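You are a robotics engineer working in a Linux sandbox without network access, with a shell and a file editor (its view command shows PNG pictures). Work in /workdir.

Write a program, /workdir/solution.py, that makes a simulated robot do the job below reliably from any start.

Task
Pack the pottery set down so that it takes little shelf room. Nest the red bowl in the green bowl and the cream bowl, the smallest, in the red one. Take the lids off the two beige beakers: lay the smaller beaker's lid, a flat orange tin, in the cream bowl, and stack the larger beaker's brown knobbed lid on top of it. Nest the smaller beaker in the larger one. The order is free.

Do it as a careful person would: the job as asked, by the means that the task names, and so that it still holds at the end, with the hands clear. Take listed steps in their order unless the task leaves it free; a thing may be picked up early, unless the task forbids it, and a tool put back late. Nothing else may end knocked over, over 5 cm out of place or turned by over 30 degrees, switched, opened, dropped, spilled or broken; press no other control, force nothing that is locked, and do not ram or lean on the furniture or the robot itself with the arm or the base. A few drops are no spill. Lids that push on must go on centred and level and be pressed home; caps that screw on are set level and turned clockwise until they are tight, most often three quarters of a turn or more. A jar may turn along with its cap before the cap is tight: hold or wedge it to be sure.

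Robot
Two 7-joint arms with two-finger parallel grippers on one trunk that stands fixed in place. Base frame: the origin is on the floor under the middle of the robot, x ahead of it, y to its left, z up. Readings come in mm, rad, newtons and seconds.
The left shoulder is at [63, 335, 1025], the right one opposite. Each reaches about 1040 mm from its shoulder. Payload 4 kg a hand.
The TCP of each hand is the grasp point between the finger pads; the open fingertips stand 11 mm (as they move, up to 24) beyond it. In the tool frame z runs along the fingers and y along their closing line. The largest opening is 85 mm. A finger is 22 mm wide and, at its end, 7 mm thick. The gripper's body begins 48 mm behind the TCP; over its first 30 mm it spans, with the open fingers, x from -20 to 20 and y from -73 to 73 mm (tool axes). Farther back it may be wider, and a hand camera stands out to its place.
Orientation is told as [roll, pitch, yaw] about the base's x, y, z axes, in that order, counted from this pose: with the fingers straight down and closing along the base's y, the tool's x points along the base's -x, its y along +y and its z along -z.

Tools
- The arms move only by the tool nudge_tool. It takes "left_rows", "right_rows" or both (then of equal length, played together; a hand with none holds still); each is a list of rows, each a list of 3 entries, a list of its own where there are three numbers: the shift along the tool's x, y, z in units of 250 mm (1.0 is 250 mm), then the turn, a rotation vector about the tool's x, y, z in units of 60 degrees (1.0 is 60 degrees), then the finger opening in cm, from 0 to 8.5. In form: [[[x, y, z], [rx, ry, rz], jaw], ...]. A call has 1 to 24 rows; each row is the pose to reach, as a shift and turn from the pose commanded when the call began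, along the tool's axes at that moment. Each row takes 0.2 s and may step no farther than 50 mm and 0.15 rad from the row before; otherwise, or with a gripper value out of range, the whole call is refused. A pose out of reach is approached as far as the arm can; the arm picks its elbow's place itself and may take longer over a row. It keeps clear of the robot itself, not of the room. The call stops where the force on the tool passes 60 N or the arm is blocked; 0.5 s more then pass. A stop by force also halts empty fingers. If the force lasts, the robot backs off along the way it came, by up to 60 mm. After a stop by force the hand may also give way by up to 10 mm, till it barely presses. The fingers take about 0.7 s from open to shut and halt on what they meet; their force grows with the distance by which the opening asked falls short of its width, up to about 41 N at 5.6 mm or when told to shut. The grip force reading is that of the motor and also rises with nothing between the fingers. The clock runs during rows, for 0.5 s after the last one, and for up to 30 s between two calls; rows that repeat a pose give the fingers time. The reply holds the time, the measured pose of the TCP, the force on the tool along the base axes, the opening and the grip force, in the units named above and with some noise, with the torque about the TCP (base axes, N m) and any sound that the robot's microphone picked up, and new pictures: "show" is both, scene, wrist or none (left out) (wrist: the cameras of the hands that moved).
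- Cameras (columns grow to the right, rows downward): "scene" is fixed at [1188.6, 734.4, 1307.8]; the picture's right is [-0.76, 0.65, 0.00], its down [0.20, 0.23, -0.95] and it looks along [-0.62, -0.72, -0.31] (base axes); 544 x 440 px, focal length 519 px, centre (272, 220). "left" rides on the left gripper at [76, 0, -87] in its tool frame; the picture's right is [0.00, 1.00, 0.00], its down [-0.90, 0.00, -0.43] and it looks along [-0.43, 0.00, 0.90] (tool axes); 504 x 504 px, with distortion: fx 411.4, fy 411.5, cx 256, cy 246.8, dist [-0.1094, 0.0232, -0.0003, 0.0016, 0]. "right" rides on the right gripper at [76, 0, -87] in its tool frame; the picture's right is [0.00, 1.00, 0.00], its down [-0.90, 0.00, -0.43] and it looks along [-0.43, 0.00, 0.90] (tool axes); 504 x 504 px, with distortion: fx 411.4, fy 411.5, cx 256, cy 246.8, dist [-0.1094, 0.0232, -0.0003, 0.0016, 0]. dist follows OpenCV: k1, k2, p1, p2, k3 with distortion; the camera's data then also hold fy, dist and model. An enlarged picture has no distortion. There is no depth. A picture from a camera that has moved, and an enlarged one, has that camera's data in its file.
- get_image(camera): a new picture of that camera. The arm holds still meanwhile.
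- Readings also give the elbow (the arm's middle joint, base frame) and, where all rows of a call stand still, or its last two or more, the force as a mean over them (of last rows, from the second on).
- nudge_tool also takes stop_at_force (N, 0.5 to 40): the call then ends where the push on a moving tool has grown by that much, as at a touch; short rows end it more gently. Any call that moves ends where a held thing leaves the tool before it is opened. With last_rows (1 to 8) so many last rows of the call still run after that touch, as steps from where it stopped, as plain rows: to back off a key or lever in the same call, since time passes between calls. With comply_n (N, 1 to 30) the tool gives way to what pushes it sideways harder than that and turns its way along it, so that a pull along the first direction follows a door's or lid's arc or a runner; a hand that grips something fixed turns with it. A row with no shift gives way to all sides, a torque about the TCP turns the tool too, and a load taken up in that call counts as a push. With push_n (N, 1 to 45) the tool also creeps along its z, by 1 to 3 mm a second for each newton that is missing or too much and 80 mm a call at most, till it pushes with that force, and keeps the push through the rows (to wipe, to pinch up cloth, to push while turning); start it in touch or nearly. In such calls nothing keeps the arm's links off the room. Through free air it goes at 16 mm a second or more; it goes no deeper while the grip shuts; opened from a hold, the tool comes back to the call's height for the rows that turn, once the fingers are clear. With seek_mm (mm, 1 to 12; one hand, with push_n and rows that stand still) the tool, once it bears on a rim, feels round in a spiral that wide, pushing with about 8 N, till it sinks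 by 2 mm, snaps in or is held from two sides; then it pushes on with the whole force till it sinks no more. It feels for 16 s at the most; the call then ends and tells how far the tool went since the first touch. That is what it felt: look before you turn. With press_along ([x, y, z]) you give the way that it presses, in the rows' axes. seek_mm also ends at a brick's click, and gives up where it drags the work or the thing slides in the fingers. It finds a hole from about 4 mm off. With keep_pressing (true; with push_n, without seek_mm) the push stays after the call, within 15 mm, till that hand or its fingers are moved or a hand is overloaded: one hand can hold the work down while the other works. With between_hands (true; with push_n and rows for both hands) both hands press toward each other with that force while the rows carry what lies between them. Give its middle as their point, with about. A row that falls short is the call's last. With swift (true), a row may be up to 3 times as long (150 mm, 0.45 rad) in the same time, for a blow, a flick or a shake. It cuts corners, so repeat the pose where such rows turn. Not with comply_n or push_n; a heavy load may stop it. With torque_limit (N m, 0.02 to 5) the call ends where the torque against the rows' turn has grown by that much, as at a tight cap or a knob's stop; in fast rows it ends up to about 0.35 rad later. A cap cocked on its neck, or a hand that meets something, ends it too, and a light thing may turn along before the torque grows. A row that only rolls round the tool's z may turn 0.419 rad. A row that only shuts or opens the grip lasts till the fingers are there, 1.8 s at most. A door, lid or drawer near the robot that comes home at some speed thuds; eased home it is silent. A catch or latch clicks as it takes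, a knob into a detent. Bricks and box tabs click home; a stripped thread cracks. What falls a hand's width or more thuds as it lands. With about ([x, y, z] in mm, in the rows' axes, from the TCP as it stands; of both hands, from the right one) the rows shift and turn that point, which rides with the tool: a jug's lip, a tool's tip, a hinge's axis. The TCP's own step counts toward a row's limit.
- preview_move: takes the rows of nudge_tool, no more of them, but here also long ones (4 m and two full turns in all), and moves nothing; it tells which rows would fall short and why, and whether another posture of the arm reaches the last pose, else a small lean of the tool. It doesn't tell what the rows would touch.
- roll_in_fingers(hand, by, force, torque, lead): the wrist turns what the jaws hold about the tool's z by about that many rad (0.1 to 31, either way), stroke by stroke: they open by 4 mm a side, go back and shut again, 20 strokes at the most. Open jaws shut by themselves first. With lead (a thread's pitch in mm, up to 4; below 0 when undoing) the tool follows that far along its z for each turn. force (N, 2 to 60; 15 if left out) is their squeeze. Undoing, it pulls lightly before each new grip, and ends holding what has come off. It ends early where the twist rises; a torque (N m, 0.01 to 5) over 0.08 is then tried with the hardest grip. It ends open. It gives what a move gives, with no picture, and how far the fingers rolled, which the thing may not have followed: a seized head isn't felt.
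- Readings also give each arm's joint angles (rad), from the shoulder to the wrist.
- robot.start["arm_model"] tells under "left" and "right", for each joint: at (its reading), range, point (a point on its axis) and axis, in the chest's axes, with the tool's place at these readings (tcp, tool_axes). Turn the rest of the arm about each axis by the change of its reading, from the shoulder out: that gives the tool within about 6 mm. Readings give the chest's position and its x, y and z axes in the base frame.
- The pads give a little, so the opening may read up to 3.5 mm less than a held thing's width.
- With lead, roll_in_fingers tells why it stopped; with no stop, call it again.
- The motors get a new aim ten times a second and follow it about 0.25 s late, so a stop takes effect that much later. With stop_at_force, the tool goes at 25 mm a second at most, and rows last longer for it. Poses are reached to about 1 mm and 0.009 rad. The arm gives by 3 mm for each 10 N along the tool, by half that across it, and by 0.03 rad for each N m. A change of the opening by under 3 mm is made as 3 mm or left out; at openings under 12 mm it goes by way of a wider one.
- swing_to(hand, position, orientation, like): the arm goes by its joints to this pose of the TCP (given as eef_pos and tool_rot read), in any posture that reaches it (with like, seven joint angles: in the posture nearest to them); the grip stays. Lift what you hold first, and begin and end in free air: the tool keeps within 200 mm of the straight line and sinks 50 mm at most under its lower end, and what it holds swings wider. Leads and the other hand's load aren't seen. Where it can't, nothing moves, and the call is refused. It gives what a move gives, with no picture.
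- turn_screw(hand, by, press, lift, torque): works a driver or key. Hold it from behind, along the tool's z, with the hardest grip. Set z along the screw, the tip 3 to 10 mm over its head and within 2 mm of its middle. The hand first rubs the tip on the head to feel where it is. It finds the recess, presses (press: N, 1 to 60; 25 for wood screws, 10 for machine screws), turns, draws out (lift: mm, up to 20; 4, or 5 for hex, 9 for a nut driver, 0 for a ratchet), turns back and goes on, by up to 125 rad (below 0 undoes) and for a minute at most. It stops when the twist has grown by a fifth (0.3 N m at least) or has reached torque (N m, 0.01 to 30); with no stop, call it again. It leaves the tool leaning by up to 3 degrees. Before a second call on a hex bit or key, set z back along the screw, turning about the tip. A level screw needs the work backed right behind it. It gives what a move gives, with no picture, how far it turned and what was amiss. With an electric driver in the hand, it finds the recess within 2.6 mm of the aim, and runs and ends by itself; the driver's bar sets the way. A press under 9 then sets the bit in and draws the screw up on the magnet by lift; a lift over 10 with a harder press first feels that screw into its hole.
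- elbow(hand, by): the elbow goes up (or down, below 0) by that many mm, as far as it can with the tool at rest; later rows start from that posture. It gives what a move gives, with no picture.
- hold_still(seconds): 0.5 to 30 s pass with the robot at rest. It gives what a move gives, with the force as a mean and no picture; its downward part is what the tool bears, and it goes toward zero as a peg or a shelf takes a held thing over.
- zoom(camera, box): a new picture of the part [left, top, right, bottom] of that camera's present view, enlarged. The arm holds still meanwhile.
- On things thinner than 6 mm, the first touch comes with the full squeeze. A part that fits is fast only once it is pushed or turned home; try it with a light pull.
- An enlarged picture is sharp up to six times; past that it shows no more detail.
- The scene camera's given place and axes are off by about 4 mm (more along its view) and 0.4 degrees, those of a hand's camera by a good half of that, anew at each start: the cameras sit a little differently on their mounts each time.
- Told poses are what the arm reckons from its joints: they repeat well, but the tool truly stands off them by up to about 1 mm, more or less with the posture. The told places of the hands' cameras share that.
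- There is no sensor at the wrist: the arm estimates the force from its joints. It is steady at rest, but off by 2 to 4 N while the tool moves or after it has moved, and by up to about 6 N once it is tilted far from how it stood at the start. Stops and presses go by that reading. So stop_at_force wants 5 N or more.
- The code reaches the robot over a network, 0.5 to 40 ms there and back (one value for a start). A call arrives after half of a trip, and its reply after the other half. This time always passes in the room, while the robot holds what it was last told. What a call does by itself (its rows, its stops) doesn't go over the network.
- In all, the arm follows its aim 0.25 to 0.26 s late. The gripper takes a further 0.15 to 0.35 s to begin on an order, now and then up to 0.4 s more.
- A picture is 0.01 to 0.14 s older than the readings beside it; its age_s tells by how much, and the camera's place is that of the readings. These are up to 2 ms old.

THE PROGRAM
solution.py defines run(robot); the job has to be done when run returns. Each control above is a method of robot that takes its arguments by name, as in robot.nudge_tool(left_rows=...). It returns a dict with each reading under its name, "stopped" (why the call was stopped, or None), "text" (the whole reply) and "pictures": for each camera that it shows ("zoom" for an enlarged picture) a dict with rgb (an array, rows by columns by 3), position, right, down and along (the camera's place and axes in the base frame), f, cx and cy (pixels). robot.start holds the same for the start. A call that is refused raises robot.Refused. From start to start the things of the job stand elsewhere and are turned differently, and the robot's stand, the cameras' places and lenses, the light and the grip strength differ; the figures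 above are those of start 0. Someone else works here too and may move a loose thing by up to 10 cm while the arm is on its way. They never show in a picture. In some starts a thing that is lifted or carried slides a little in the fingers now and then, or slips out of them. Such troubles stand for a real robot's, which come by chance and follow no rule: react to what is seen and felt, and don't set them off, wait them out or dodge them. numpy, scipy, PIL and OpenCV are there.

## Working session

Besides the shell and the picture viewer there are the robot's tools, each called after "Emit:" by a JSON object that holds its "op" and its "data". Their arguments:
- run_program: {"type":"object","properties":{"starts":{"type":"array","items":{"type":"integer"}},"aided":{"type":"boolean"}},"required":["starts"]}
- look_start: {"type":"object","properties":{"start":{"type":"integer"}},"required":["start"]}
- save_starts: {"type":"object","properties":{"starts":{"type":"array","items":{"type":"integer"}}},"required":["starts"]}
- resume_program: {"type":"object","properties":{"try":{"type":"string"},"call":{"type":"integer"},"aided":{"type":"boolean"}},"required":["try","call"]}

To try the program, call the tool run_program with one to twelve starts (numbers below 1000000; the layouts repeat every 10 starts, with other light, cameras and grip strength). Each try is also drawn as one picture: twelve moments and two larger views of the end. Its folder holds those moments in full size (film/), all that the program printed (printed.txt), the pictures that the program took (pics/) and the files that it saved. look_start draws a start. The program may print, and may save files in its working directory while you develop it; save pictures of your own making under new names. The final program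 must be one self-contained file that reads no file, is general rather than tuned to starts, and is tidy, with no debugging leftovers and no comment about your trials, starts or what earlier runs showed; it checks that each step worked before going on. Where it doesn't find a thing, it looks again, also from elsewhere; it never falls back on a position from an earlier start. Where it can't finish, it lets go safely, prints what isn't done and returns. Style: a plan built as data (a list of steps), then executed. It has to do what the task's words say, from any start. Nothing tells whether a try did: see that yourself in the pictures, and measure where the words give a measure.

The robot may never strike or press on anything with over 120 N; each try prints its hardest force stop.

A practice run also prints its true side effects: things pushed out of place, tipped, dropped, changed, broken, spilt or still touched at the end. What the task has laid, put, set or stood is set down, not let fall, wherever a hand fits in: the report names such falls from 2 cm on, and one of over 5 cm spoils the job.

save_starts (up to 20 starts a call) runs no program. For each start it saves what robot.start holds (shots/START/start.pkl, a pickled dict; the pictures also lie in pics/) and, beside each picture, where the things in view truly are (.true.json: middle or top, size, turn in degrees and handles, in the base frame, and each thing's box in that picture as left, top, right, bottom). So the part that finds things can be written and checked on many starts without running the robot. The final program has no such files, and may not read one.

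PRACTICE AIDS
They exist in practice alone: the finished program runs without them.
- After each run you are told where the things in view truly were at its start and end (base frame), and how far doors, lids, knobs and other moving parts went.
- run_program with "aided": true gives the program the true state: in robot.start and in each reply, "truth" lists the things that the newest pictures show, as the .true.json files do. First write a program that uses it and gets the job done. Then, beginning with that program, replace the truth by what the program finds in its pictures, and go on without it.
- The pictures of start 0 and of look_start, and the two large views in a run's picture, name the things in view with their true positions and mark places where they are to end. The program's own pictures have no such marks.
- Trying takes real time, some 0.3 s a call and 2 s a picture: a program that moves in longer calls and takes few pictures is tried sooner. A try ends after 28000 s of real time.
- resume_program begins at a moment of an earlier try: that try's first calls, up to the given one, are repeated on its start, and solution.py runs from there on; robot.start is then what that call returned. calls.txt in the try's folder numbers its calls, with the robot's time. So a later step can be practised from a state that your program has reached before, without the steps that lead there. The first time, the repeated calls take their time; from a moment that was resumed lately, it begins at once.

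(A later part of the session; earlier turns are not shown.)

Emit:
{"op": "run_program", "data": {"starts": [1,2,3,4,6,7,8,9], "aided": true}}

```text
start 1: the program ran to its end; ended at 177 s after 147 calls; force stops 0; side effects: none; picture: runs/012_start1/film.png
truly, at the start (base frame, mm): stoneware bowl middle [678.0, 171.0, 878.0], turned -109.0 degrees; stoneware bowl middle [799.0, -67.0, 878.0], turned 66.0 degrees; stoneware bowl middle [787.0, 482.0, 878.0], turned 137.0 degrees; tin of encaustic wax middle [861.0, 103.0, 935.0], turned -103.0 degrees; teapot lid middle [805.0, -236.0, 964.0], turned -94.0 degrees; bisque beaker middle [861.0, 103.0, 885.0], turned -103.0 degrees; bisque beaker middle [805.0, -236.0, 897.0], turned -94.0 degrees
truly, at the end (base frame, mm): stoneware bowl middle [796.0, -69.0, 884.0], turned -113.0 degrees; stoneware bowl middle [796.0, -68.0, 878.0], turned 66.0 degrees; stoneware bowl middle [796.0, -69.0, 890.0], turned 107.0 degrees; tin of encaustic wax middle [796.0, -69.0, 895.0], turned -107.0 degrees; teapot lid middle [796.0, -69.0, 930.0], turned -81.0 degrees; bisque beaker middle [803.0, -234.0, 891.0], turned -104.0 degrees; bisque beaker middle [803.0, -234.0, 897.0], turned -93.0 degrees
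survey {}
direct red right 0 39 0.0
   held red [ 1. -6.  1.] tilt 2 0 w 3.5 z 8.0
   put red by 0 short 12.1 left 0.3
   yaws -137.0 66.0 rel 22.0 jaws 22 3.5
   at red [ 0.  0. 11.] tilt 2 t None
direct red right 0 20 0.0
   at green [-3. -1.  0.] tilt 0 t None
   put red by 0 short 12.2 left 0.1
   yaws -115.0 66.0 rel -1.0 jaws 22 3.5
direct cream left 25 11 2.8
   held cream [-4. -4. -3.] tilt 4 0 w 5.2 z 5.0
   held cream [-0.  0.  1.] tilt 4 0 w 5.2 z 67.0
   put cream by 0 short 8.2 left 0.1
   held cream [-0. -1. -0.] tilt 4 0 w 5.2 z 15.0
   yaws 102.0 -113.0 rel -10.0 jaws -19 5.2
direct tin left 35 -16 3.5
   put tin by 0 short 9.8 left 0.7
   yaws -115.0 107.0 rel 18.0 jaws -3 70.0
direct lid right 25 8 2.5
   put lid by 0 short -3 left 2.8
   yaws -81.0 -107.0 rel 26.0 jaws 12 19.6
direct small right 45 29 4.5
   put small by 0 short 21.1 left 1.5
   yaws -104.0 -94.0 rel -10.0 jaws 22 56.0
left: []
{'red': ([796.0, -69.0, 884.0], 0), 'green': ([796.0, -68.0, 878.0], 0), 'cream': ([796.0, -69.0, 890.0], 0), 'tin': ([796.0, -69.0, 895.0], 0), 'lid': ([796.0, -69.0, 930.0], 0), 'small': ([803.0, -234.0, 891.0], 0), 'large': ([803.0, -234.0, 897.0], 0)}

start 2: the program ran to its end; ended at 156 s after 125 calls; force stops 0; side effects: none; picture: runs/012_start2/film.png
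truly, at the start (base frame, mm): stoneware bowl middle [656.0, 128.0, 878.0], turned 66.0 degrees; stoneware bowl middle [812.0, -158.0, 878.0], turned -6.0 degrees; stoneware bowl middle [625.0, 341.0, 878.0], turned 19.0 degrees; tin of encaustic wax middle [827.0, 78.0, 935.0], turned 121.0 degrees; teapot lid middle [798.0, -320.0, 964.0], turned -154.0 degrees; bisque beaker middle [827.0, 78.0, 885.0], turned 121.0 degrees; bisque beaker middle [798.0, -320.0, 897.0], turned -154.0 degrees
truly, at the end (base frame, mm): stoneware bowl middle [812.0, -158.0, 884.0], turned 40.0 degrees; stoneware bowl middle [812.0, -158.0, 878.0], turned -6.0 degrees; stoneware bowl middle [812.0, -158.0, 890.0], turned -48.0 degrees; tin of encaustic wax middle [812.0, -158.0, 895.0], turned 98.0 degrees; teapot lid middle [814.0, -159.0, 930.0], turned -142.0 degrees; bisque beaker middle [794.0, -322.0, 891.0], turned 86.0 degrees; bisque beaker middle [794.0, -322.0, 897.0], turned -158.0 degrees
survey {}
direct red right 0 38 0.0
   held red [-0. -5.  1.] tilt 2 0 w 3.6 z 10.0
   put red by 0 short 12.4 left -0.6
   yaws 36.0 -6.0 rel -3.0 jaws 22 3.6
direct cream right 30 60 3.3
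   held cream [-5. -4. -1.] tilt 1 0 w 4.0 z 12.0
   put cream by 0 short 10.3 left 1.0
   yaws -53.0 42.0 rel -5.0 jaws 21 4.0
direct tin right 40 28 4.0
   put tin by 0 short 11.3 left 0.5
   yaws 106.0 -48.0 rel -26.0 jaws -3 69.9
   at tin [ 2. -1.  0.] tilt 12 t None
direct lid right 20 1 2.0
   at tin [0. 0. 0.] tilt 12 t None
   put lid by 0 short -3 left 1.6
   yaws -142.0 98.0 rel 0.0 jaws 5 19.6
direct small right 35 28 3.8
   put small by 0 short 19.0 left 37.8
   put small by 20 short 19.2 left 2.8
   yaws 88.0 -157.0 rel 5.0 jaws 23 55.3
   at small [-4. -2.  0.] tilt 1 t None
left: []
{'red': ([812.0, -158.0, 884.0], 0), 'green': ([812.0, -158.0, 878.0], 0), 'cream': ([812.0, -158.0, 890.0], 0), 'tin': ([812.0, -158.0, 895.0], 0), 'lid': ([814.0, -159.0, 930.0], 0), 'small': ([794.0, -322.0, 891.0], 1), 'large': ([794.0, -322.0, 897.0], 0)}

start 3: the program ran to its end; ended at 187 s after 149 calls; force stops 0; side effects: none; picture: runs/012_start3/film.png
truly, at the start (base frame, mm): stoneware bowl middle [649.0, 222.0, 878.0], turned 133.0 degrees; stoneware bowl middle [661.0, -18.0, 878.0], turned -126.0 degrees; stoneware bowl middle [714.0, 579.0, 878.0], turned 36.0 degrees; tin of encaustic wax middle [809.0, 31.0, 935.0], turned -158.0 degrees; teapot lid middle [764.0, -417.0, 964.0], turned 19.0 degrees; bisque beaker middle [809.0, 31.0, 885.0], turned -158.0 degrees; bisque beaker middle [764.0, -417.0, 897.0], turned 19.0 degrees
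truly, at the end (base frame, mm): stoneware bowl middle [660.0, -18.0, 884.0], turned 142.0 degrees; stoneware bowl middle [660.0, -18.0, 878.0], turned -131.0 degrees; stoneware bowl middle [660.0, -18.0, 890.0], turned 7.0 degrees; tin of encaustic wax middle [660.0, -18.0, 895.0], turned -162.0 degrees; teapot lid middle [659.0, -17.0, 930.0], turned 55.0 degrees; bisque beaker middle [761.0, -416.0, 892.0], turned -167.0 degrees; bisque beaker middle [761.0, -417.0, 897.0], turned 20.0 degrees
survey {}
direct red left 0 -11 0.0
   held red [-1. 10.  0.] tilt 2 0 w 4.5 z 11.0
   held red [-0. -2. -4.] tilt 4 0 w 3.5 z 73.0
   held red [-0. -0.  0.] tilt 5 0 w 3.5 z 59.0
   put red by 0 short 8.6 left 2.6
   held red [ 0. -1.  1.] tilt 4 0 w 3.5 z 11.0
   yaws 125.0 -126.0 rel -19.0 jaws -21 3.5
   at red [ 0. -1. 11.] tilt 3 t None
direct red left 0 -30 0.0
   at red [0. 0. 0.] tilt 3 t None
   at red [0. 0. 0.] tilt 3 t None
   held red [-2.  3. -0.] tilt 3 0 w 3.5 z 24.0
   at green [-3.  3.  0.] tilt 0 t None
   put red by 0 short 11.1 left -0.7
   yaws 147.0 -128.0 rel 5.0 jaws -21 3.5
direct cream left 0 20 0.0
   held cream [ -4.   2. -11.] tilt 4 0 w 4.5 z -3.0
   held cream [-10.   3. -12.] tilt 19 0 w 4.0 z 42.0
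TROUBLE the cream bowl slipped out
   [moved] cream [664.0, 66.0, 941.0] [660.0, -18.0, 890.0]
survey {}
direct tin left 30 -22 3.0
   put tin by 0 short 12.1 left 0.1
   yaws -166.0 7.0 rel 7.0 jaws -14 70.0
direct lid right 15 -7 1.5
   put lid by 0 short -3 left 2.5
   yaws 55.0 -162.0 rel -23.0 jaws 4 19.5
direct small right 30 26 3.0
   held small [-0.  0. -6.] tilt 1 0 w 53.5 z 100.0
   put small by 0 short 14.6 left 46.5
   put small by 20 short 14.5 left 1.4
   yaws -168.0 19.0 rel -7.0 jaws -29 53.5
   at small [-3.  1.  1.] tilt 1 t None
left: []
{'red': ([660.0, -18.0, 884.0], 0), 'green': ([660.0, -18.0, 878.0], 0), 'cream': ([660.0, -18.0, 890.0], 0), 'tin': ([660.0, -18.0, 895.0], 0), 'lid': ([659.0, -17.0, 930.0], 0), 'small': ([761.0, -416.0, 892.0], 1), 'large': ([761.0, -417.0, 897.0], 0)}

start 4: the program ran to its end; ended at 177 s after 136 calls; force stops 0; side effects: none; picture: runs/012_start4/film.png
truly, at the start (base frame, mm): stoneware bowl middle [791.0, 299.0, 878.0], turned 8.0 degrees; stoneware bowl middle [736.0, -68.0, 878.0], turned -97.0 degrees; stoneware bowl middle [798.0, 518.0, 878.0], turned -52.0 degrees; tin of encaustic wax middle [884.0, -12.0, 935.0], turned 89.0 degrees; teapot lid middle [656.0, -439.0, 964.0], turned -71.0 degrees; bisque beaker middle [884.0, -12.0, 885.0], turned 89.0 degrees; bisque beaker middle [656.0, -439.0, 897.0], turned -71.0 degrees
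truly, at the end (base frame, mm): stoneware bowl middle [736.0, -68.0, 884.0], turned -9.0 degrees; stoneware bowl middle [736.0, -68.0, 878.0], turned -97.0 degrees; stoneware bowl middle [736.0, -68.0, 890.0], turned -99.0 degrees; tin of encaustic wax middle [736.0, -68.0, 895.0], turned 92.0 degrees; teapot lid middle [737.0, -68.0, 930.0], turned -40.0 degrees; bisque beaker middle [651.0, -439.0, 892.0], turned 55.0 degrees; bisque beaker middle [651.0, -439.0, 897.0], turned -70.0 degrees
survey {}
direct red left 0 -2 0.0
   at red [ 31. -50.   0.] tilt 0 t None
TROUBLE the red bowl has moved
   [moved] red [822.0, 249.0, 878.0] [838.0, 223.0, 878.0]
survey {}
direct red left 0 -8 0.0
   held red [-2.  5. -0.] tilt 2 0 w 3.6 z 11.0
   put red by 0 short 12.1 left -0.8
   yaws -8.0 -97.0 rel -1.0 jaws 22 3.6
direct cream left 0 14 0.7
   held cream [-4. -1.  0.] tilt 0 0 w 3.6 z 12.0
   put cream by 0 short 10.7 left 0.6
   yaws -97.0 -9.0 rel 2.0 jaws -22 3.6
direct tin right 40 21 4.0
   put tin by 0 short 10.1 left -0.4
   yaws 90.0 -99.0 rel 9.0 jaws 22 70.1
direct lid right 15 -10 1.5
   put lid by 0 short -3 left 3.4
   yaws -40.0 92.0 rel -12.0 jaws -29 19.9
direct small right 40 21 4.0
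   put small by 0 short 19.4 left 1.9
   yaws 57.0 -70.0 rel 7.0 jaws 23 55.7
   at small [-5.  0.  1.] tilt 1 t None
left: []
{'red': ([736.0, -68.0, 884.0], 0), 'green': ([736.0, -68.0, 878.0], 0), 'cream': ([736.0, -68.0, 890.0], 0), 'tin': ([736.0, -68.0, 895.0], 0), 'lid': ([737.0, -68.0, 930.0], 0), 'small': ([651.0, -439.0, 892.0], 1), 'large': ([651.0, -439.0, 897.0], 0)}

start 6: the program ran to its end; ended at 166 s after 129 calls; force stops 0; side effects: none; picture: runs/012_start6/film.png
truly, at the start (base frame, mm): stoneware bowl middle [715.0, 110.0, 878.0], turned 2.0 degrees; stoneware bowl middle [832.0, -76.0, 878.0], turned 81.0 degrees; stoneware bowl middle [836.0, 282.0, 878.0], turned -179.0 degrees; tin of encaustic wax middle [881.0, 73.0, 935.0], turned 100.0 degrees; teapot lid middle [683.0, -234.0, 964.0], turned -4.0 degrees; bisque beaker middle [881.0, 73.0, 885.0], turned 100.0 degrees; bisque beaker middle [683.0, -234.0, 897.0], turned -4.0 degrees
truly, at the end (base frame, mm): stoneware bowl middle [831.0, -77.0, 884.0], turned -15.0 degrees; stoneware bowl middle [831.0, -77.0, 878.0], turned 79.0 degrees; stoneware bowl middle [831.0, -77.0, 890.0], turned 163.0 degrees; tin of encaustic wax middle [831.0, -77.0, 895.0], turned 85.0 degrees; teapot lid middle [832.0, -79.0, 930.0], turned 4.0 degrees; bisque beaker middle [682.0, -232.0, 891.0], turned 58.0 degrees; bisque beaker middle [681.0, -232.0, 897.0], turned -4.0 degrees
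survey {}
direct red right 15 34 1.8
   held red [-3. -1.  1.] tilt 1 0 w 6.8 z 12.0
   put red by 0 short 12.3 left -0.6
   yaws -20.0 81.0 rel -11.0 jaws -14 6.8
direct cream left 35 -4 3.5
   held cream [-1. -3.  0.] tilt 1 0 w 3.6 z 13.0
   put cream by 0 short 11.4 left 0.3
   yaws 157.0 -14.0 rel -9.0 jaws -22 3.6
direct tin left 40 -18 4.0
   put tin by 0 short 12.0 left 0.5
   yaws 90.0 164.0 rel -14.0 jaws -28 69.5
   at tin [ 0. -2. -1.] tilt 6 t None
direct lid right 30 9 3.0
   at tin [0. 0. 0.] tilt 6 t None
   held lid [-0. -0. -3.] tilt 1 0 w 19.2 z 76.0
   put lid by 0 short -3 left 2.7
   yaws 4.0 85.0 rel -21.0 jaws -16 19.2
direct small left 35 -18 3.5
   held small [-0.  1. -4.] tilt 1 0 w 54.0 z 102.0
   held small [-0.  0. -5.] tilt 2 0 w 53.2 z 97.0
   put small by 0 short 11.9 left 48.3
   put small by 20 short 11.7 left 47.2
   put small by -20 short 11.7 left 1.7
   yaws 58.0 -4.0 rel 2.0 jaws 30 53.2
left: []
{'red': ([831.0, -77.0, 884.0], 0), 'green': ([831.0, -77.0, 878.0], 0), 'cream': ([831.0, -77.0, 890.0], 0), 'tin': ([831.0, -77.0, 895.0], 0), 'lid': ([832.0, -79.0, 930.0], 0), 'small': ([682.0, -232.0, 891.0], 1), 'large': ([681.0, -232.0, 897.0], 0)}

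start 7: the program ran to its end; ended at 184 s after 146 calls; force stops 0; side effects: none; picture: runs/012_start7/film.png
truly, at the start (base frame, mm): stoneware bowl middle [785.0, 176.0, 878.0], turned 132.0 degrees; stoneware bowl middle [694.0, -32.0, 878.0], turned 159.0 degrees; stoneware bowl middle [805.0, 525.0, 878.0], turned 69.0 degrees; tin of encaustic wax middle [895.0, -20.0, 935.0], turned 19.0 degrees; teapot lid middle [678.0, -212.0, 964.0], turned -91.0 degrees; bisque beaker middle [895.0, -20.0, 885.0], turned 19.0 degrees; bisque beaker middle [678.0, -212.0, 897.0], turned -91.0 degrees
truly, at the end (base frame, mm): stoneware bowl middle [694.0, -33.0, 884.0], turned 121.0 degrees; stoneware bowl middle [694.0, -33.0, 878.0], turned 162.0 degrees; stoneware bowl middle [694.0, -33.0, 890.0], turned 34.0 degrees; tin of encaustic wax middle [694.0, -33.0, 895.0], turned -4.0 degrees; teapot lid middle [693.0, -35.0, 930.0], turned -75.0 degrees; bisque beaker middle [676.0, -213.0, 892.0], turned 30.0 degrees; bisque beaker middle [677.0, -212.0, 897.0], turned -92.0 degrees
survey {}
direct red left 0 -12 0.0
   held red [-2.  8. -1.] tilt 1 0 w 5.5 z 11.0
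   put red by 0 short 12.2 left 0.4
   held red [-0.  1. -2.] tilt 3 0 w 4.8 z 12.0
   yaws 125.0 160.0 rel 10.0 jaws -21 4.8
direct cream left 0 14 0.0
   held cream [-6.  6. -1.] tilt 2 0 w 5.3 z 10.0
TROUBLE the cream bowl slipped out
   [moved] cream [798.0, 531.0, 890.0] [792.0, 519.0, 878.0]
survey {}
direct cream left 0 14 0.0
   held cream [-3. -0. -1.] tilt 1 0 w 3.6 z 12.0
   held cream [ 1. -0. -5.] tilt 2 0 w 3.6 z 66.0
   put cream by 0 short 5.6 left -0.9
   yaws 38.0 120.0 rel 8.0 jaws -22 4.1
direct tin left 45 -23 4.5
   put tin by 0 short 10.6 left 0.1
   yaws 8.0 34.0 rel -26.0 jaws -9 69.6
   at tin [-1. -2. -1.] tilt 12 t None
direct lid right 10 11 1.0
   at tin [0. 0. 0.] tilt 12 t None
   put lid by 0 short -3 left 3.5
   yaws -75.0 -4.0 rel -11.0 jaws 13 19.2
direct small right 40 21 4.0
   held small [-0.  0. -4.] tilt 1 0 w 54.5 z 99.0
   put small by 0 short 17.2 left 41.4
   put small by 20 short 17.5 left 2.0
   yaws 31.0 -92.0 rel 3.0 jaws -30 54.5
left: []
{'red': ([694.0, -33.0, 884.0], 0), 'green': ([694.0, -33.0, 878.0], 0), 'cream': ([694.0, -33.0, 890.0], 0), 'tin': ([694.0, -33.0, 895.0], 0), 'lid': ([693.0, -35.0, 930.0], 0), 'small': ([676.0, -213.0, 892.0], 1), 'large': ([677.0, -212.0, 897.0], 0)}

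start 8: the program ran to its end; ended at 174 s after 144 calls; force stops 0; side effects: none; picture: runs/012_start8/film.png
truly, at the start (base frame, mm): stoneware bowl middle [701.0, 50.0, 878.0], turned -2.0 degrees; stoneware bowl middle [827.0, -124.0, 878.0], turned -25.0 degrees; stoneware bowl middle [763.0, 309.0, 878.0], turned 166.0 degrees; tin of encaustic wax middle [883.0, 176.0, 935.0], turned 82.0 degrees; teapot lid middle [832.0, -299.0, 964.0], turned 75.0 degrees; bisque beaker middle [883.0, 176.0, 885.0], turned 82.0 degrees; bisque beaker middle [832.0, -299.0, 897.0], turned 75.0 degrees
truly, at the end (base frame, mm): stoneware bowl middle [822.0, -124.0, 884.0], turned -26.0 degrees; stoneware bowl middle [822.0, -124.0, 878.0], turned -22.0 degrees; stoneware bowl middle [822.0, -124.0, 890.0], turned 153.0 degrees; tin of encaustic wax middle [822.0, -124.0, 896.0], turned 63.0 degrees; teapot lid middle [823.0, -123.0, 931.0], turned 88.0 degrees; bisque beaker middle [831.0, -298.0, 891.0], turned 66.0 degrees; bisque beaker middle [831.0, -298.0, 897.0], turned 76.0 degrees
survey {}
direct red right 0 31 0.4
   held red [-6.  4.  1.] tilt 3 0 w 3.5 z 10.0
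   put red by 0 short 12.4 left 0.1
   yaws -8.0 -25.0 rel 17.0 jaws -22 3.5
   at red [ 0. -1.  9.] tilt 1 t None
direct red right 0 15 0.4
   held red [-5.  0. -2.] tilt 1 0 w 3.5 z 28.0
   held red [ 1.  0. -0.] tilt 8 8 w 3.5 z 62.0
   at green [-5.  0.  0.] tilt 0 t None
   put red by 0 short 11.9 left 0.7
   yaws -28.0 -20.0 rel -8.0 jaws 22 3.5
direct cream left 40 -2 4.0
   held cream [-3. -1.  0.] tilt 2 0 w 9.0 z 12.0
   put cream by 0 short 13.5 left -0.5
   yaws 140.0 -25.0 rel -15.0 jaws -5 9.0
direct tin left 40 -11 4.5
   put tin by 0 short 9.3 left -0.3
   yaws 62.0 153.0 rel 29.0 jaws -3 70.1
direct lid right 25 3 2.5
   put lid by 0 short -3 left 2.5
   yaws 88.0 63.0 rel 25.0 jaws 18 19.2
direct small right 55 42 10.8
   put small by 0 short 21.9 left 1.8
   yaws 63.0 74.0 rel -11.0 jaws 30 55.0
left: []
{'red': ([822.0, -124.0, 884.0], 0), 'green': ([822.0, -124.0, 878.0], 0), 'cream': ([822.0, -124.0, 890.0], 0), 'tin': ([822.0, -124.0, 896.0], 0), 'lid': ([823.0, -123.0, 931.0], 0), 'small': ([831.0, -298.0, 891.0], 0), 'large': ([831.0, -298.0, 897.0], 0)}

start 9: the program ran to its end; ended at 175 s after 140 calls; force stops 0; side effects: none; picture: runs/012_start9/film.png
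truly, at the start (base frame, mm): stoneware bowl middle [653.0, 132.0, 878.0], turned 26.0 degrees; stoneware bowl middle [765.0, -187.0, 878.0], turned 78.0 degrees; stoneware bowl middle [776.0, 336.0, 878.0], turned -122.0 degrees; tin of encaustic wax middle [850.0, -29.0, 935.0], turned 89.0 degrees; teapot lid middle [820.0, -371.0, 964.0], turned -140.0 degrees; bisque beaker middle [850.0, -29.0, 885.0], turned 89.0 degrees; bisque beaker middle [820.0, -371.0, 897.0], turned -140.0 degrees
truly, at the end (base frame, mm): stoneware bowl middle [765.0, -187.0, 884.0], turned -9.0 degrees; stoneware bowl middle [765.0, -187.0, 878.0], turned 78.0 degrees; stoneware bowl middle [765.0, -187.0, 890.0], turned 173.0 degrees; tin of encaustic wax middle [765.0, -187.0, 896.0], turned 79.0 degrees; teapot lid middle [766.0, -187.0, 931.0], turned -123.0 degrees; bisque beaker middle [819.0, -371.0, 891.0], turned 90.0 degrees; bisque beaker middle [819.0, -371.0, 897.0], turned -139.0 degrees
survey {}
direct red right 0 38 0.0
   at red [ -5. -51.   0.] tilt 0 t None
TROUBLE the red bowl has moved
survey {}
direct red right 0 35 0.0
   held red [  2. -10.  -2.] tilt 2 0 w 4.3 z 9.0
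   put red by 0 short 10.4 left -0.5
   yaws -9.0 78.0 rel 3.0 jaws 21 4.3
direct cream left 35 0 3.5
   held cream [ 4. -6. -1.] tilt 2 1 w 3.6 z 10.0
   held cream [-0. -0. -4.] tilt 3 0 w 4.0 z 64.0
   put cream by 0 short 6.5 left 0.7
   yaws 174.0 -10.0 rel 4.0 jaws -22 4.0
direct tin right 35 21 3.5
   put tin by 0 short 11.7 left -0.7
   yaws 80.0 173.0 rel 27.0 jaws 22 69.8
direct lid right 20 -3 2.1
   held lid [-0.  0. -8.] tilt 0 0 w 19.1 z 82.0
   put lid by 0 short -3 left 2.4
   yaws -123.0 79.0 rel -22.0 jaws -15 19.1
direct small right 35 21 3.5
   put small by 0 short 21.1 left 40.1
   put small by 20 short 20.9 left 1.2
   yaws 85.0 -141.0 rel -14.0 jaws 22 56.5
left: []
{'red': ([765.0, -187.0, 884.0], 0), 'green': ([765.0, -187.0, 878.0], 0), 'cream': ([765.0, -187.0, 890.0], 0), 'tin': ([765.0, -187.0, 896.0], 0), 'lid': ([766.0, -187.0, 931.0], 0), 'small': ([819.0, -371.0, 891.0], 1), 'large': ([819.0, -371.0, 897.0], 0)}
```

```bash
cd /workdir; ls; ls dev dev/src runs; wc -l dev/src/*; cat dev/src/a_head.py
```

```text
dev
pics
runs
shots
solution.py
start0
dev:
base.py
e1.py
e2.py
e3.py
e4.py
e5.py
e6.py
e7.py
e8.py
e9.py
mont.py
ms.py
src
t1.py

dev/src:
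a_head.py
c_hand.py
d_job.py
x_aided.py

runs:
002_start0
003_start0
004_start0
005_start0
006_start0
007_start0
008_start0
009_start0
009_start2
010_start0
011_start0
011_start5
012_start1
012_start2
012_start3
012_start4
012_start6
012_start7
012_start8
012_start9
  139 dev/src/a_head.py
  204 dev/src/c_hand.py
  353 dev/src/d_job.py
   52 dev/src/x_aided.py
  748 total
"""Pack a pottery set: nest three bowls, stack two lids in them, nest two beakers.

Lengths are in mm, in the base frame; angles are in degrees unless named otherwise.
"""
import itertools
import math
from dataclasses import dataclass, field

import cv2
import numpy as np
from scipy.optimize import least_squares
from scipy.spatial.transform import Rotation


# ----------------------------------------------------------------------------------------------
# The set and the plan
# ----------------------------------------------------------------------------------------------

@dataclass(frozen=True)
class Shape:
    """A round piece: its outline, and how it is taken."""
    label: str
    outline: tuple          # (radius, height) from the foot up
    grip: str               # "rim": one finger on each side of the wall; "pinch": across the top
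    width: float            # what lies between the pads
    opening: float          # of the jaws on the way in
    depth: float            # how far below the top the pads reach

    @property
    def radius(self):
        return max(r for r, _ in self.outline)

    @property
    def height(self):
        return self.outline[-1][1]


SHAPES = {
    "green": Shape("green bowl", ((32, 0), (58, 28), (65, 56)), "rim", 4, 32, 13),
    "red": Shape("red bowl", ((29, 0), (53, 28), (60, 56)), "rim", 4, 32, 13),
    "cream": Shape("cream bowl", ((27, 0), (49, 28), (55, 56)), "rim", 4, 32, 13),
    "large": Shape("larger beaker", ((31, 0), (43, 28), (42, 94)), "rim", 4, 32, 13),
    "small": Shape("smaller beaker", ((26, 0), (35, 30), (29, 70)), "pinch", 55, 80, 9),
    "tin": Shape("orange tin", ((35, 0), (35, 30)), "pinch", 70, 85, 9),
    "lid": Shape("brown lid", ((36, 0), (43, 7), (10, 21), (10, 40)), "pinch", 20, 50, 13),
}

# How far the foot of a piece lies over the foot of the piece that bears it.
SEATS = {("tin", "small"): 70, ("lid", "large"): 94, ("red", "green"): 6, ("cream", "red"): 6,
         ("tin", "cream"): 19, ("lid", "tin"): 30, ("small", "large"): 6}


@dataclass(frozen=True)
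class Step:
    """Put `piece` in or on `onto`."""
    piece: str
    onto: str
    needs: tuple            # pieces that have to be in their places before
    finger_gap: float       # least height of the fingertips over the top of `onto`
    max_pitch: float        # most lean of the hand, about the closing line, that leaves it room
    feel: bool = False      # go down until it touches


PLAN = [
    Step("red", "green", (), 4, 45),
    Step("cream", "red", ("red",), 4, 45),
    Step("tin", "cream", ("red", "cream"), -5, 55),
    Step("lid", "tin", ("red", "cream", "tin"), 0, 50, feel=True),
    Step("small", "large", ("tin", "lid"), -6, 55, feel=True),
]


class Trouble(Exception):
    """Something did not go as planned; the step is begun again from a fresh look."""


# ----------------------------------------------------------------------------------------------
# Geometry
# ----------------------------------------------------------------------------------------------

UP = np.array([0.0, 0.0, 1.0])
FINGERS_DOWN = np.diag([-1.0, 1.0, -1.0])


@dataclass
class Place:
    """Where a piece is: the middle of its foot, and its axis."""
    foot: np.ndarray
    axis: np.ndarray = field(default_factory=UP.copy)

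    @property
    def tilt(self):
        return math.degrees(math.acos(np.clip(self.axis[2], -1, 1)))

    def at(self, height):
        return self.foot + height * self.axis


def norm(v):
    return float(np.linalg.norm(v))


def unit(v):
    return np.asarray(v, float) / max(norm(v), 1e-9)


def turn(axis, degrees):
    return Rotation.from_rotvec(unit(axis) * math.radians(degrees)).as_matrix()


def turn_onto(a, b):
    """The least rotation that takes direction a to direction b."""
    across = np.cross(a, b)
    return turn(across, math.degrees(math.atan2(norm(across), np.dot(a, b))))


def bearing(v):
    return math.degrees(math.atan2(v[1], v[0]))


def wrap(degrees, period=360):
    return (degrees + period / 2) % period - period / 2


def apart(a, b):
    """Distance in plan."""
    return norm(np.asarray(a)[:2] - np.asarray(b)[:2])


def pitched(pitch, yaw=0.0):
    """Tool axes with the fingers leaning forward by pitch, the camera on top."""
    return turn(UP, yaw) @ turn([0, -1, 0], pitch) @ np.diag([1.0, -1.0, -1.0])


def fingertip(opening):
    """How far the fingertips stand beyond the TCP; they swing on 57 mm links."""
    return math.sqrt(57.15 ** 2 - (opening / 2 - 5.8) ** 2) - 32.85
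```

```bash
cd /workdir; cat dev/src/c_hand.py; cat dev/src/x_aided.py
```

```text
# ----------------------------------------------------------------------------------------------
# One arm
# ----------------------------------------------------------------------------------------------

class Slipped(Trouble):
    """The piece left the fingers."""


class Hand:
    """Moves one arm along poses (TCP, tool axes) of the base frame."""
    TOUCH = 7               # N

    def __init__(self, robot, name):
        self.robot, self.name, self.reading = robot, name, robot.start
        self.jaw = 85.0
        self.holding = None     # name of the held piece
        self.held = None        # its place in the tool frame
        model = robot.start["arm_model"][name]
        chest = np.array(robot.start["chest axes"]).T
        points = np.array(model["point"]) @ chest.T + robot.start["chest position"]
        self.shoulder = points[1]
        self.span = norm(points[3] - points[1]) + norm(points[5] - points[3]) - 11
        self.wrist = norm(np.subtract(model["tcp"], model["point"][5]))
        self.wrist_limit = math.degrees(model["range"][5][1]) - 5
        self.side = 1 if name == "left" else -1

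    @property
    def pose(self):
        axes = Rotation.from_euler("xyz", self.reading[self.name + "_tool_rot"]).as_matrix()
        return np.array(self.reading[self.name + "_eef_pos"]), axes @ FINGERS_DOWN

    @property
    def width(self):
        return self.reading[self.name + "_grip_width"]

    def toward(self, point):
        return bearing(np.asarray(point) - self.shoulder)

    def heading(self, tcp, axes):
        """Bearing of the tool's x, counted so that it never jumps within the wrist's range."""
        return self.toward(tcp) + wrap(bearing(axes[:, 0]) - self.toward(tcp))

    def spare_reach(self, tcp, axes):
        """How much farther the wrist could go; below 0 the pose is out of reach."""
        arm = tcp - self.wrist * axes[:, 2] - self.shoulder
        bend = math.degrees(math.acos(np.clip(unit(arm) @ axes[:, 2], -1, 1)))
        slack = math.degrees(math.acos(min(1.0, norm(arm) / (self.span + 11))))
        return min(self.span - norm(arm), norm(arm) - 300,
                   5 * (self.wrist_limit - bend + 1.1 * slack))

    def eased(self, tcp, axes):
        """The pose, with the tool leaning outward as far as it takes to reach it."""
        across = np.cross(tcp - self.shoulder, UP)
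        for lean in range(0, 60, 2):
            leaning = turn(across, lean) @ axes
            if self.spare_reach(tcp, leaning) >= 0:
                return tcp, leaning
        return tcp, axes

    def _nudge(self, rows, **options):
        self.reading = self.robot.nudge_tool(**{self.name + "_rows": rows}, **options)
        stopped = self.reading["stopped"]
        if self.holding and stopped and "left the tool" in stopped:
            raise Slipped(f"the {SHAPES[self.holding].label} slipped out")
        return stopped

    def follow(self, poses, pace=40.0, feel=False):
        """Go through the poses at `pace` mm a row. With `feel`, stop at a touch and return True."""
        track = [self.pose, *poses]
        spins = [Rotation.from_matrix(a[1].T @ b[1]).as_rotvec() for a, b in zip(track, track[1:])]
        costs = [max(norm(b[0] - a[0]) / pace, norm(spin) / 0.12, 1e-6)
                 for a, b, spin in zip(track, track[1:], spins)]
        marks = np.r_[0, np.cumsum(costs)]
        aims = []
        for mark in np.linspace(0, marks[-1], math.ceil(marks[-1]) + 1)[1:]:
            k = min(np.searchsorted(marks, mark), len(costs)) - 1
            part = (mark - marks[k]) / costs[k]
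            aims.append((track[k][0] + part * (track[k + 1][0] - track[k][0]),
                         track[k][1] @ Rotation.from_rotvec(part * spins[k]).as_matrix()))
        options = {"stop_at_force": self.TOUCH} if feel else {}
        for first in range(0, len(aims), 24):
            tcp, axes = self.pose
            batch = aims[first:first + 24]
            rows = [[(axes.T @ (p - tcp) / 250).tolist(),
                     (Rotation.from_matrix(axes.T @ a).as_rotvec(degrees=True) / 60).tolist(),
                     self.jaw / 10] for p, a in batch]
            stopped = self._nudge(rows, **options)
            if stopped and feel:
                return True
            tcp, axes = self.pose
            twist = Rotation.from_matrix(axes.T @ batch[-1][1]).magnitude()
            if stopped or norm(tcp - batch[-1][0]) > 5 or twist > 0.04:
                raise Trouble(f"the {self.name} hand did not get there ({stopped or 'out of reach'})")
        return False

    def shift(self, by, pace=20.0, feel=False):
        tcp, axes = self.pose
        return self.follow([self.eased(tcp + by, axes)], pace, feel)

    def set_jaw(self, opening):
        self.jaw = float(np.clip(opening, 0, 85))
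        self._nudge([[[0, 0, 0], [0, 0, 0], self.jaw / 10]] * 3)
        return self.width

    def let_go(self, opening):
        self.holding = self.held = None
        return self.set_jaw(opening)

    def unwind(self, tcp, axes):
        """Swing through free air to a pose, in the plain elbow-up posture."""
        like = [-self.side * math.radians(self.toward(tcp)), 0.2, 0.0, 1.2, 0.0, 1.2, 0.0]
        angles = Rotation.from_matrix(axes @ FINGERS_DOWN).as_euler("xyz")
        self.reading = self.robot.swing_to(hand=self.name, position=tcp.tolist(),
                                           orientation=angles.tolist(), like=like)

    def held_place(self, pose=None):
        tcp, axes = pose or self.pose
        return Place(tcp + axes @ self.held.foot, axes @ self.held.axis)

    def note_held(self, place):
        tcp, axes = self.pose
        self.held = Place(axes.T @ (place.foot - tcp), axes.T @ place.axis)


# ----------------------------------------------------------------------------------------------
# Grips, clearance and routes
# ----------------------------------------------------------------------------------------------

@dataclass
class Grip:
    """The TCP and the tool's axes against an upright piece's foot, the fingers leaning along x."""
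    offset: np.ndarray
    axes: np.ndarray
    pitch: float = 0.0

    def pose(self, foot, yaw):
        spin = turn(UP, yaw)
        return foot + spin @ self.offset, spin @ self.axes


def make_grip(offset, axes, pitch=0.0):
    back = turn(UP, -bearing(axes[:, 2]))
    return Grip(back @ offset, back @ axes, pitch)


def grips_for(shape, max_pitch):
    """The ways to take a piece; a leaning hand reaches farther and grips with its lower corner."""
    for pitch in np.arange(5 if shape.grip == "pinch" else 0, max_pitch + 1, 5):
        pad = np.array([-min(7, pitch / 4), 0, fingertip(shape.width)])
        if shape.grip == "pinch":
            axes = pitched(pitch)
            yield make_grip((shape.height - shape.depth) * UP - axes @ pad, axes, pitch)
            continue
        (knee, knee_height), (rim, height) = shape.outline[-2:]
        wall = pitched(math.degrees(math.atan2(rim - knee, height - knee_height)))
        spot = np.array([shape.width / 2 - rim, 0, height]) + shape.depth * wall[:, 2]
        for roll in (90, -90):
            axes = wall @ turn(UP, roll) @ turn([0, 1, 0], pitch)
            yield make_grip(spot - axes @ pad, axes, pitch)


def hand_balls(opening):
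    """The hand as balls (x, y, z, radius) in the tool frame; the first two are the fingertips."""
    tip, half = fingertip(opening), opening / 2
    pairs = [(half + 5, tip - 10, 10), (half + 7, tip - 28, 12), (half + 18, tip - 48, 16),
             (half / 2 + 36, -60, 18)]
    balls = [(0, s * y, z, r) for y, z, r in pairs for s in (1, -1)]
    balls += [(0, 0, -80, 34), (0, 0, -125, 42), (-38, 0, -105, 20), (86, 0, -101, 23),
              (62, 25, -155, 26), (62, -25, -155, 26)]
    return np.array(balls + [(0, 0, -z, 48) for z in (185, 245, 305)], float)


def discs_of(pose, opening, shape=None, place=None):
    """Hand and held piece as level discs (x, y, lowest z, radius)."""
    tcp, axes = pose
    balls = hand_balls(opening)
    discs = np.c_[tcp + balls[:, :3] @ axes.T, balls[:, 3]]
    discs[:, 2] -= balls[:, 3]
    if shape is None:
        return discs
    sag = math.sin(math.radians(place.tilt))
    rings = list(shape.outline)
    rings += [((a[0] + b[0]) / 2, (a[1] + b[1]) / 2) for a, b in zip(rings, rings[1:])]
    return np.vstack([discs, [(*(place.at(z) - r * sag * UP), r) for r, z in rings]])


def overlap(discs, posts, margin):
    """How far the discs must rise to clear the posts (x, y, top, radius) within margin of them."""
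    if not len(posts):
        return -1e3
    gap = np.linalg.norm(discs[:, None, :2] - posts[None, :, :2], axis=2)
    near = gap < discs[:, None, 3] + posts[None, :, 3] + margin
    return float(np.where(near, posts[None, :, 2] - discs[:, None, 2], -1e3).max())


def blend(hand, start, end, part):
    """Tool axes part of the way from one pose to another, turning about the vertical."""
    swing = hand.heading(*end) - hand.heading(*start)
    first = turn(UP, part * swing) @ start[1]
    last = turn(UP, (part - 1) * swing) @ end[1]
    rest = Rotation.from_matrix(first.T @ last).as_rotvec()
    return first @ Rotation.from_rotvec(part * rest).as_matrix()


import pickle, traceback
LOG = []; TRUTH = {}
def tkey(t):
    n = t['name']; m = max(t['size'])
    if n.startswith('tin of'): return 'tin'
    if 'teapot lid' in n: return 'lid'
    if 'beaker' in n: return 'large' if m > 85 else 'small'
    if 'bowl' in n: return 'green' if m > 125 else 'red' if m > 115 else 'cream'
    return n
def snap(self, hand, kind, name=None, cam=None):
    rep = self.robot.get_image(camera=cam or hand.name)
    now = {tkey(t): t for t in rep.get('truth', []) if 'size' in t}
    for k, t in now.items():
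        if k in SHAPES and k in TRUTH and k != hand.holding and k != name and norm(np.subtract(t['centre'], TRUTH[k]['centre'])) > 12: print('   [moved]', k, TRUTH[k]['centre'], t['centre'])
    TRUTH.update(now)
    pic = dict(rep['pictures'][cam or hand.name]); pic['rgb'] = cv2.imencode('.png', pic['rgb'])[1]
    LOG.append(dict(kind=kind, name=name, hand=hand.name, pic=pic, now=now, truth=dict(TRUTH), pose=hand.pose, width=hand.width, holding=hand.holding,
                    held=hand.held and (hand.held.foot, hand.held.axis), places={k: (v.foot.copy(), v.axis.copy()) for k, v in self.places.items()}, t=rep.get('time_s')))
    return now
def tplace(k, t): return Place(np.array(t['centre']) - SHAPES[k].height/2*UP)
def survey(self):
    if not self.table: self.table = 850.
    for hand in self.hands:
        hand.jaw = 85
        for y in (120, -170) :
            goal = np.array([hand.shoulder[0]+520, hand.shoulder[1]+y*hand.side, hand.shoulder[2]+255]), pitched(36)
            self.travel(hand, goal)
            for k, t in snap(self, hand, 'survey').items():
                if k in SHAPES: self.places[k] = tplace(k, t)
    print('survey', {k: (t['centre'], t['tilt']) for k, t in TRUTH.items() if k in SHAPES and t['tilt'] > 3})
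def look_at(self, hand, name):
    now = snap(self, hand, 'at', name)
    if name not in now: return False
    new = tplace(name, now[name]); d = new.foot - self.places[name].foot
    if norm(d) > 3 or now[name]['tilt'] > 2: print('   at', name, d.round(), 'tilt', now[name]['tilt'], 't', LOG[-1]['t'])
    if norm(d) > 15:
        for n in self.stack(name):
            if n != hand.holding: self.places[n] = tplace(n, TRUTH[n])
    self.places[name] = new
    return True
def look_held(self, hand):
    name = hand.holding; now = snap(self, hand, 'held', name)
    if name in now:
        old = hand.held_place(); new = Place(np.array(now[name]['centre']) - SHAPES[name].height/2*old.axis, old.axis)
        if norm(new.foot-old.foot) > 2.5 or now[name]['tilt'] > 3: print('   held', name, (new.foot-old.foot).round(), 'tilt', now[name]['tilt'], round(old.tilt), 'w', hand.width, 'z', now[name]['foot_top_z'][0]-850)
        hand.note_held(new)
Packer.survey, Packer.look_at, Packer.look_held = survey, look_at, look_held
def run(robot):
    try: Packer(robot).work()
    except Exception: print(traceback.format_exc()[-700:])
    print({k: (t['centre'], t['tilt']) for k, t in TRUTH.items() if k in SHAPES})
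    pickle.dump(LOG, open('log.pkl', 'wb'))
```

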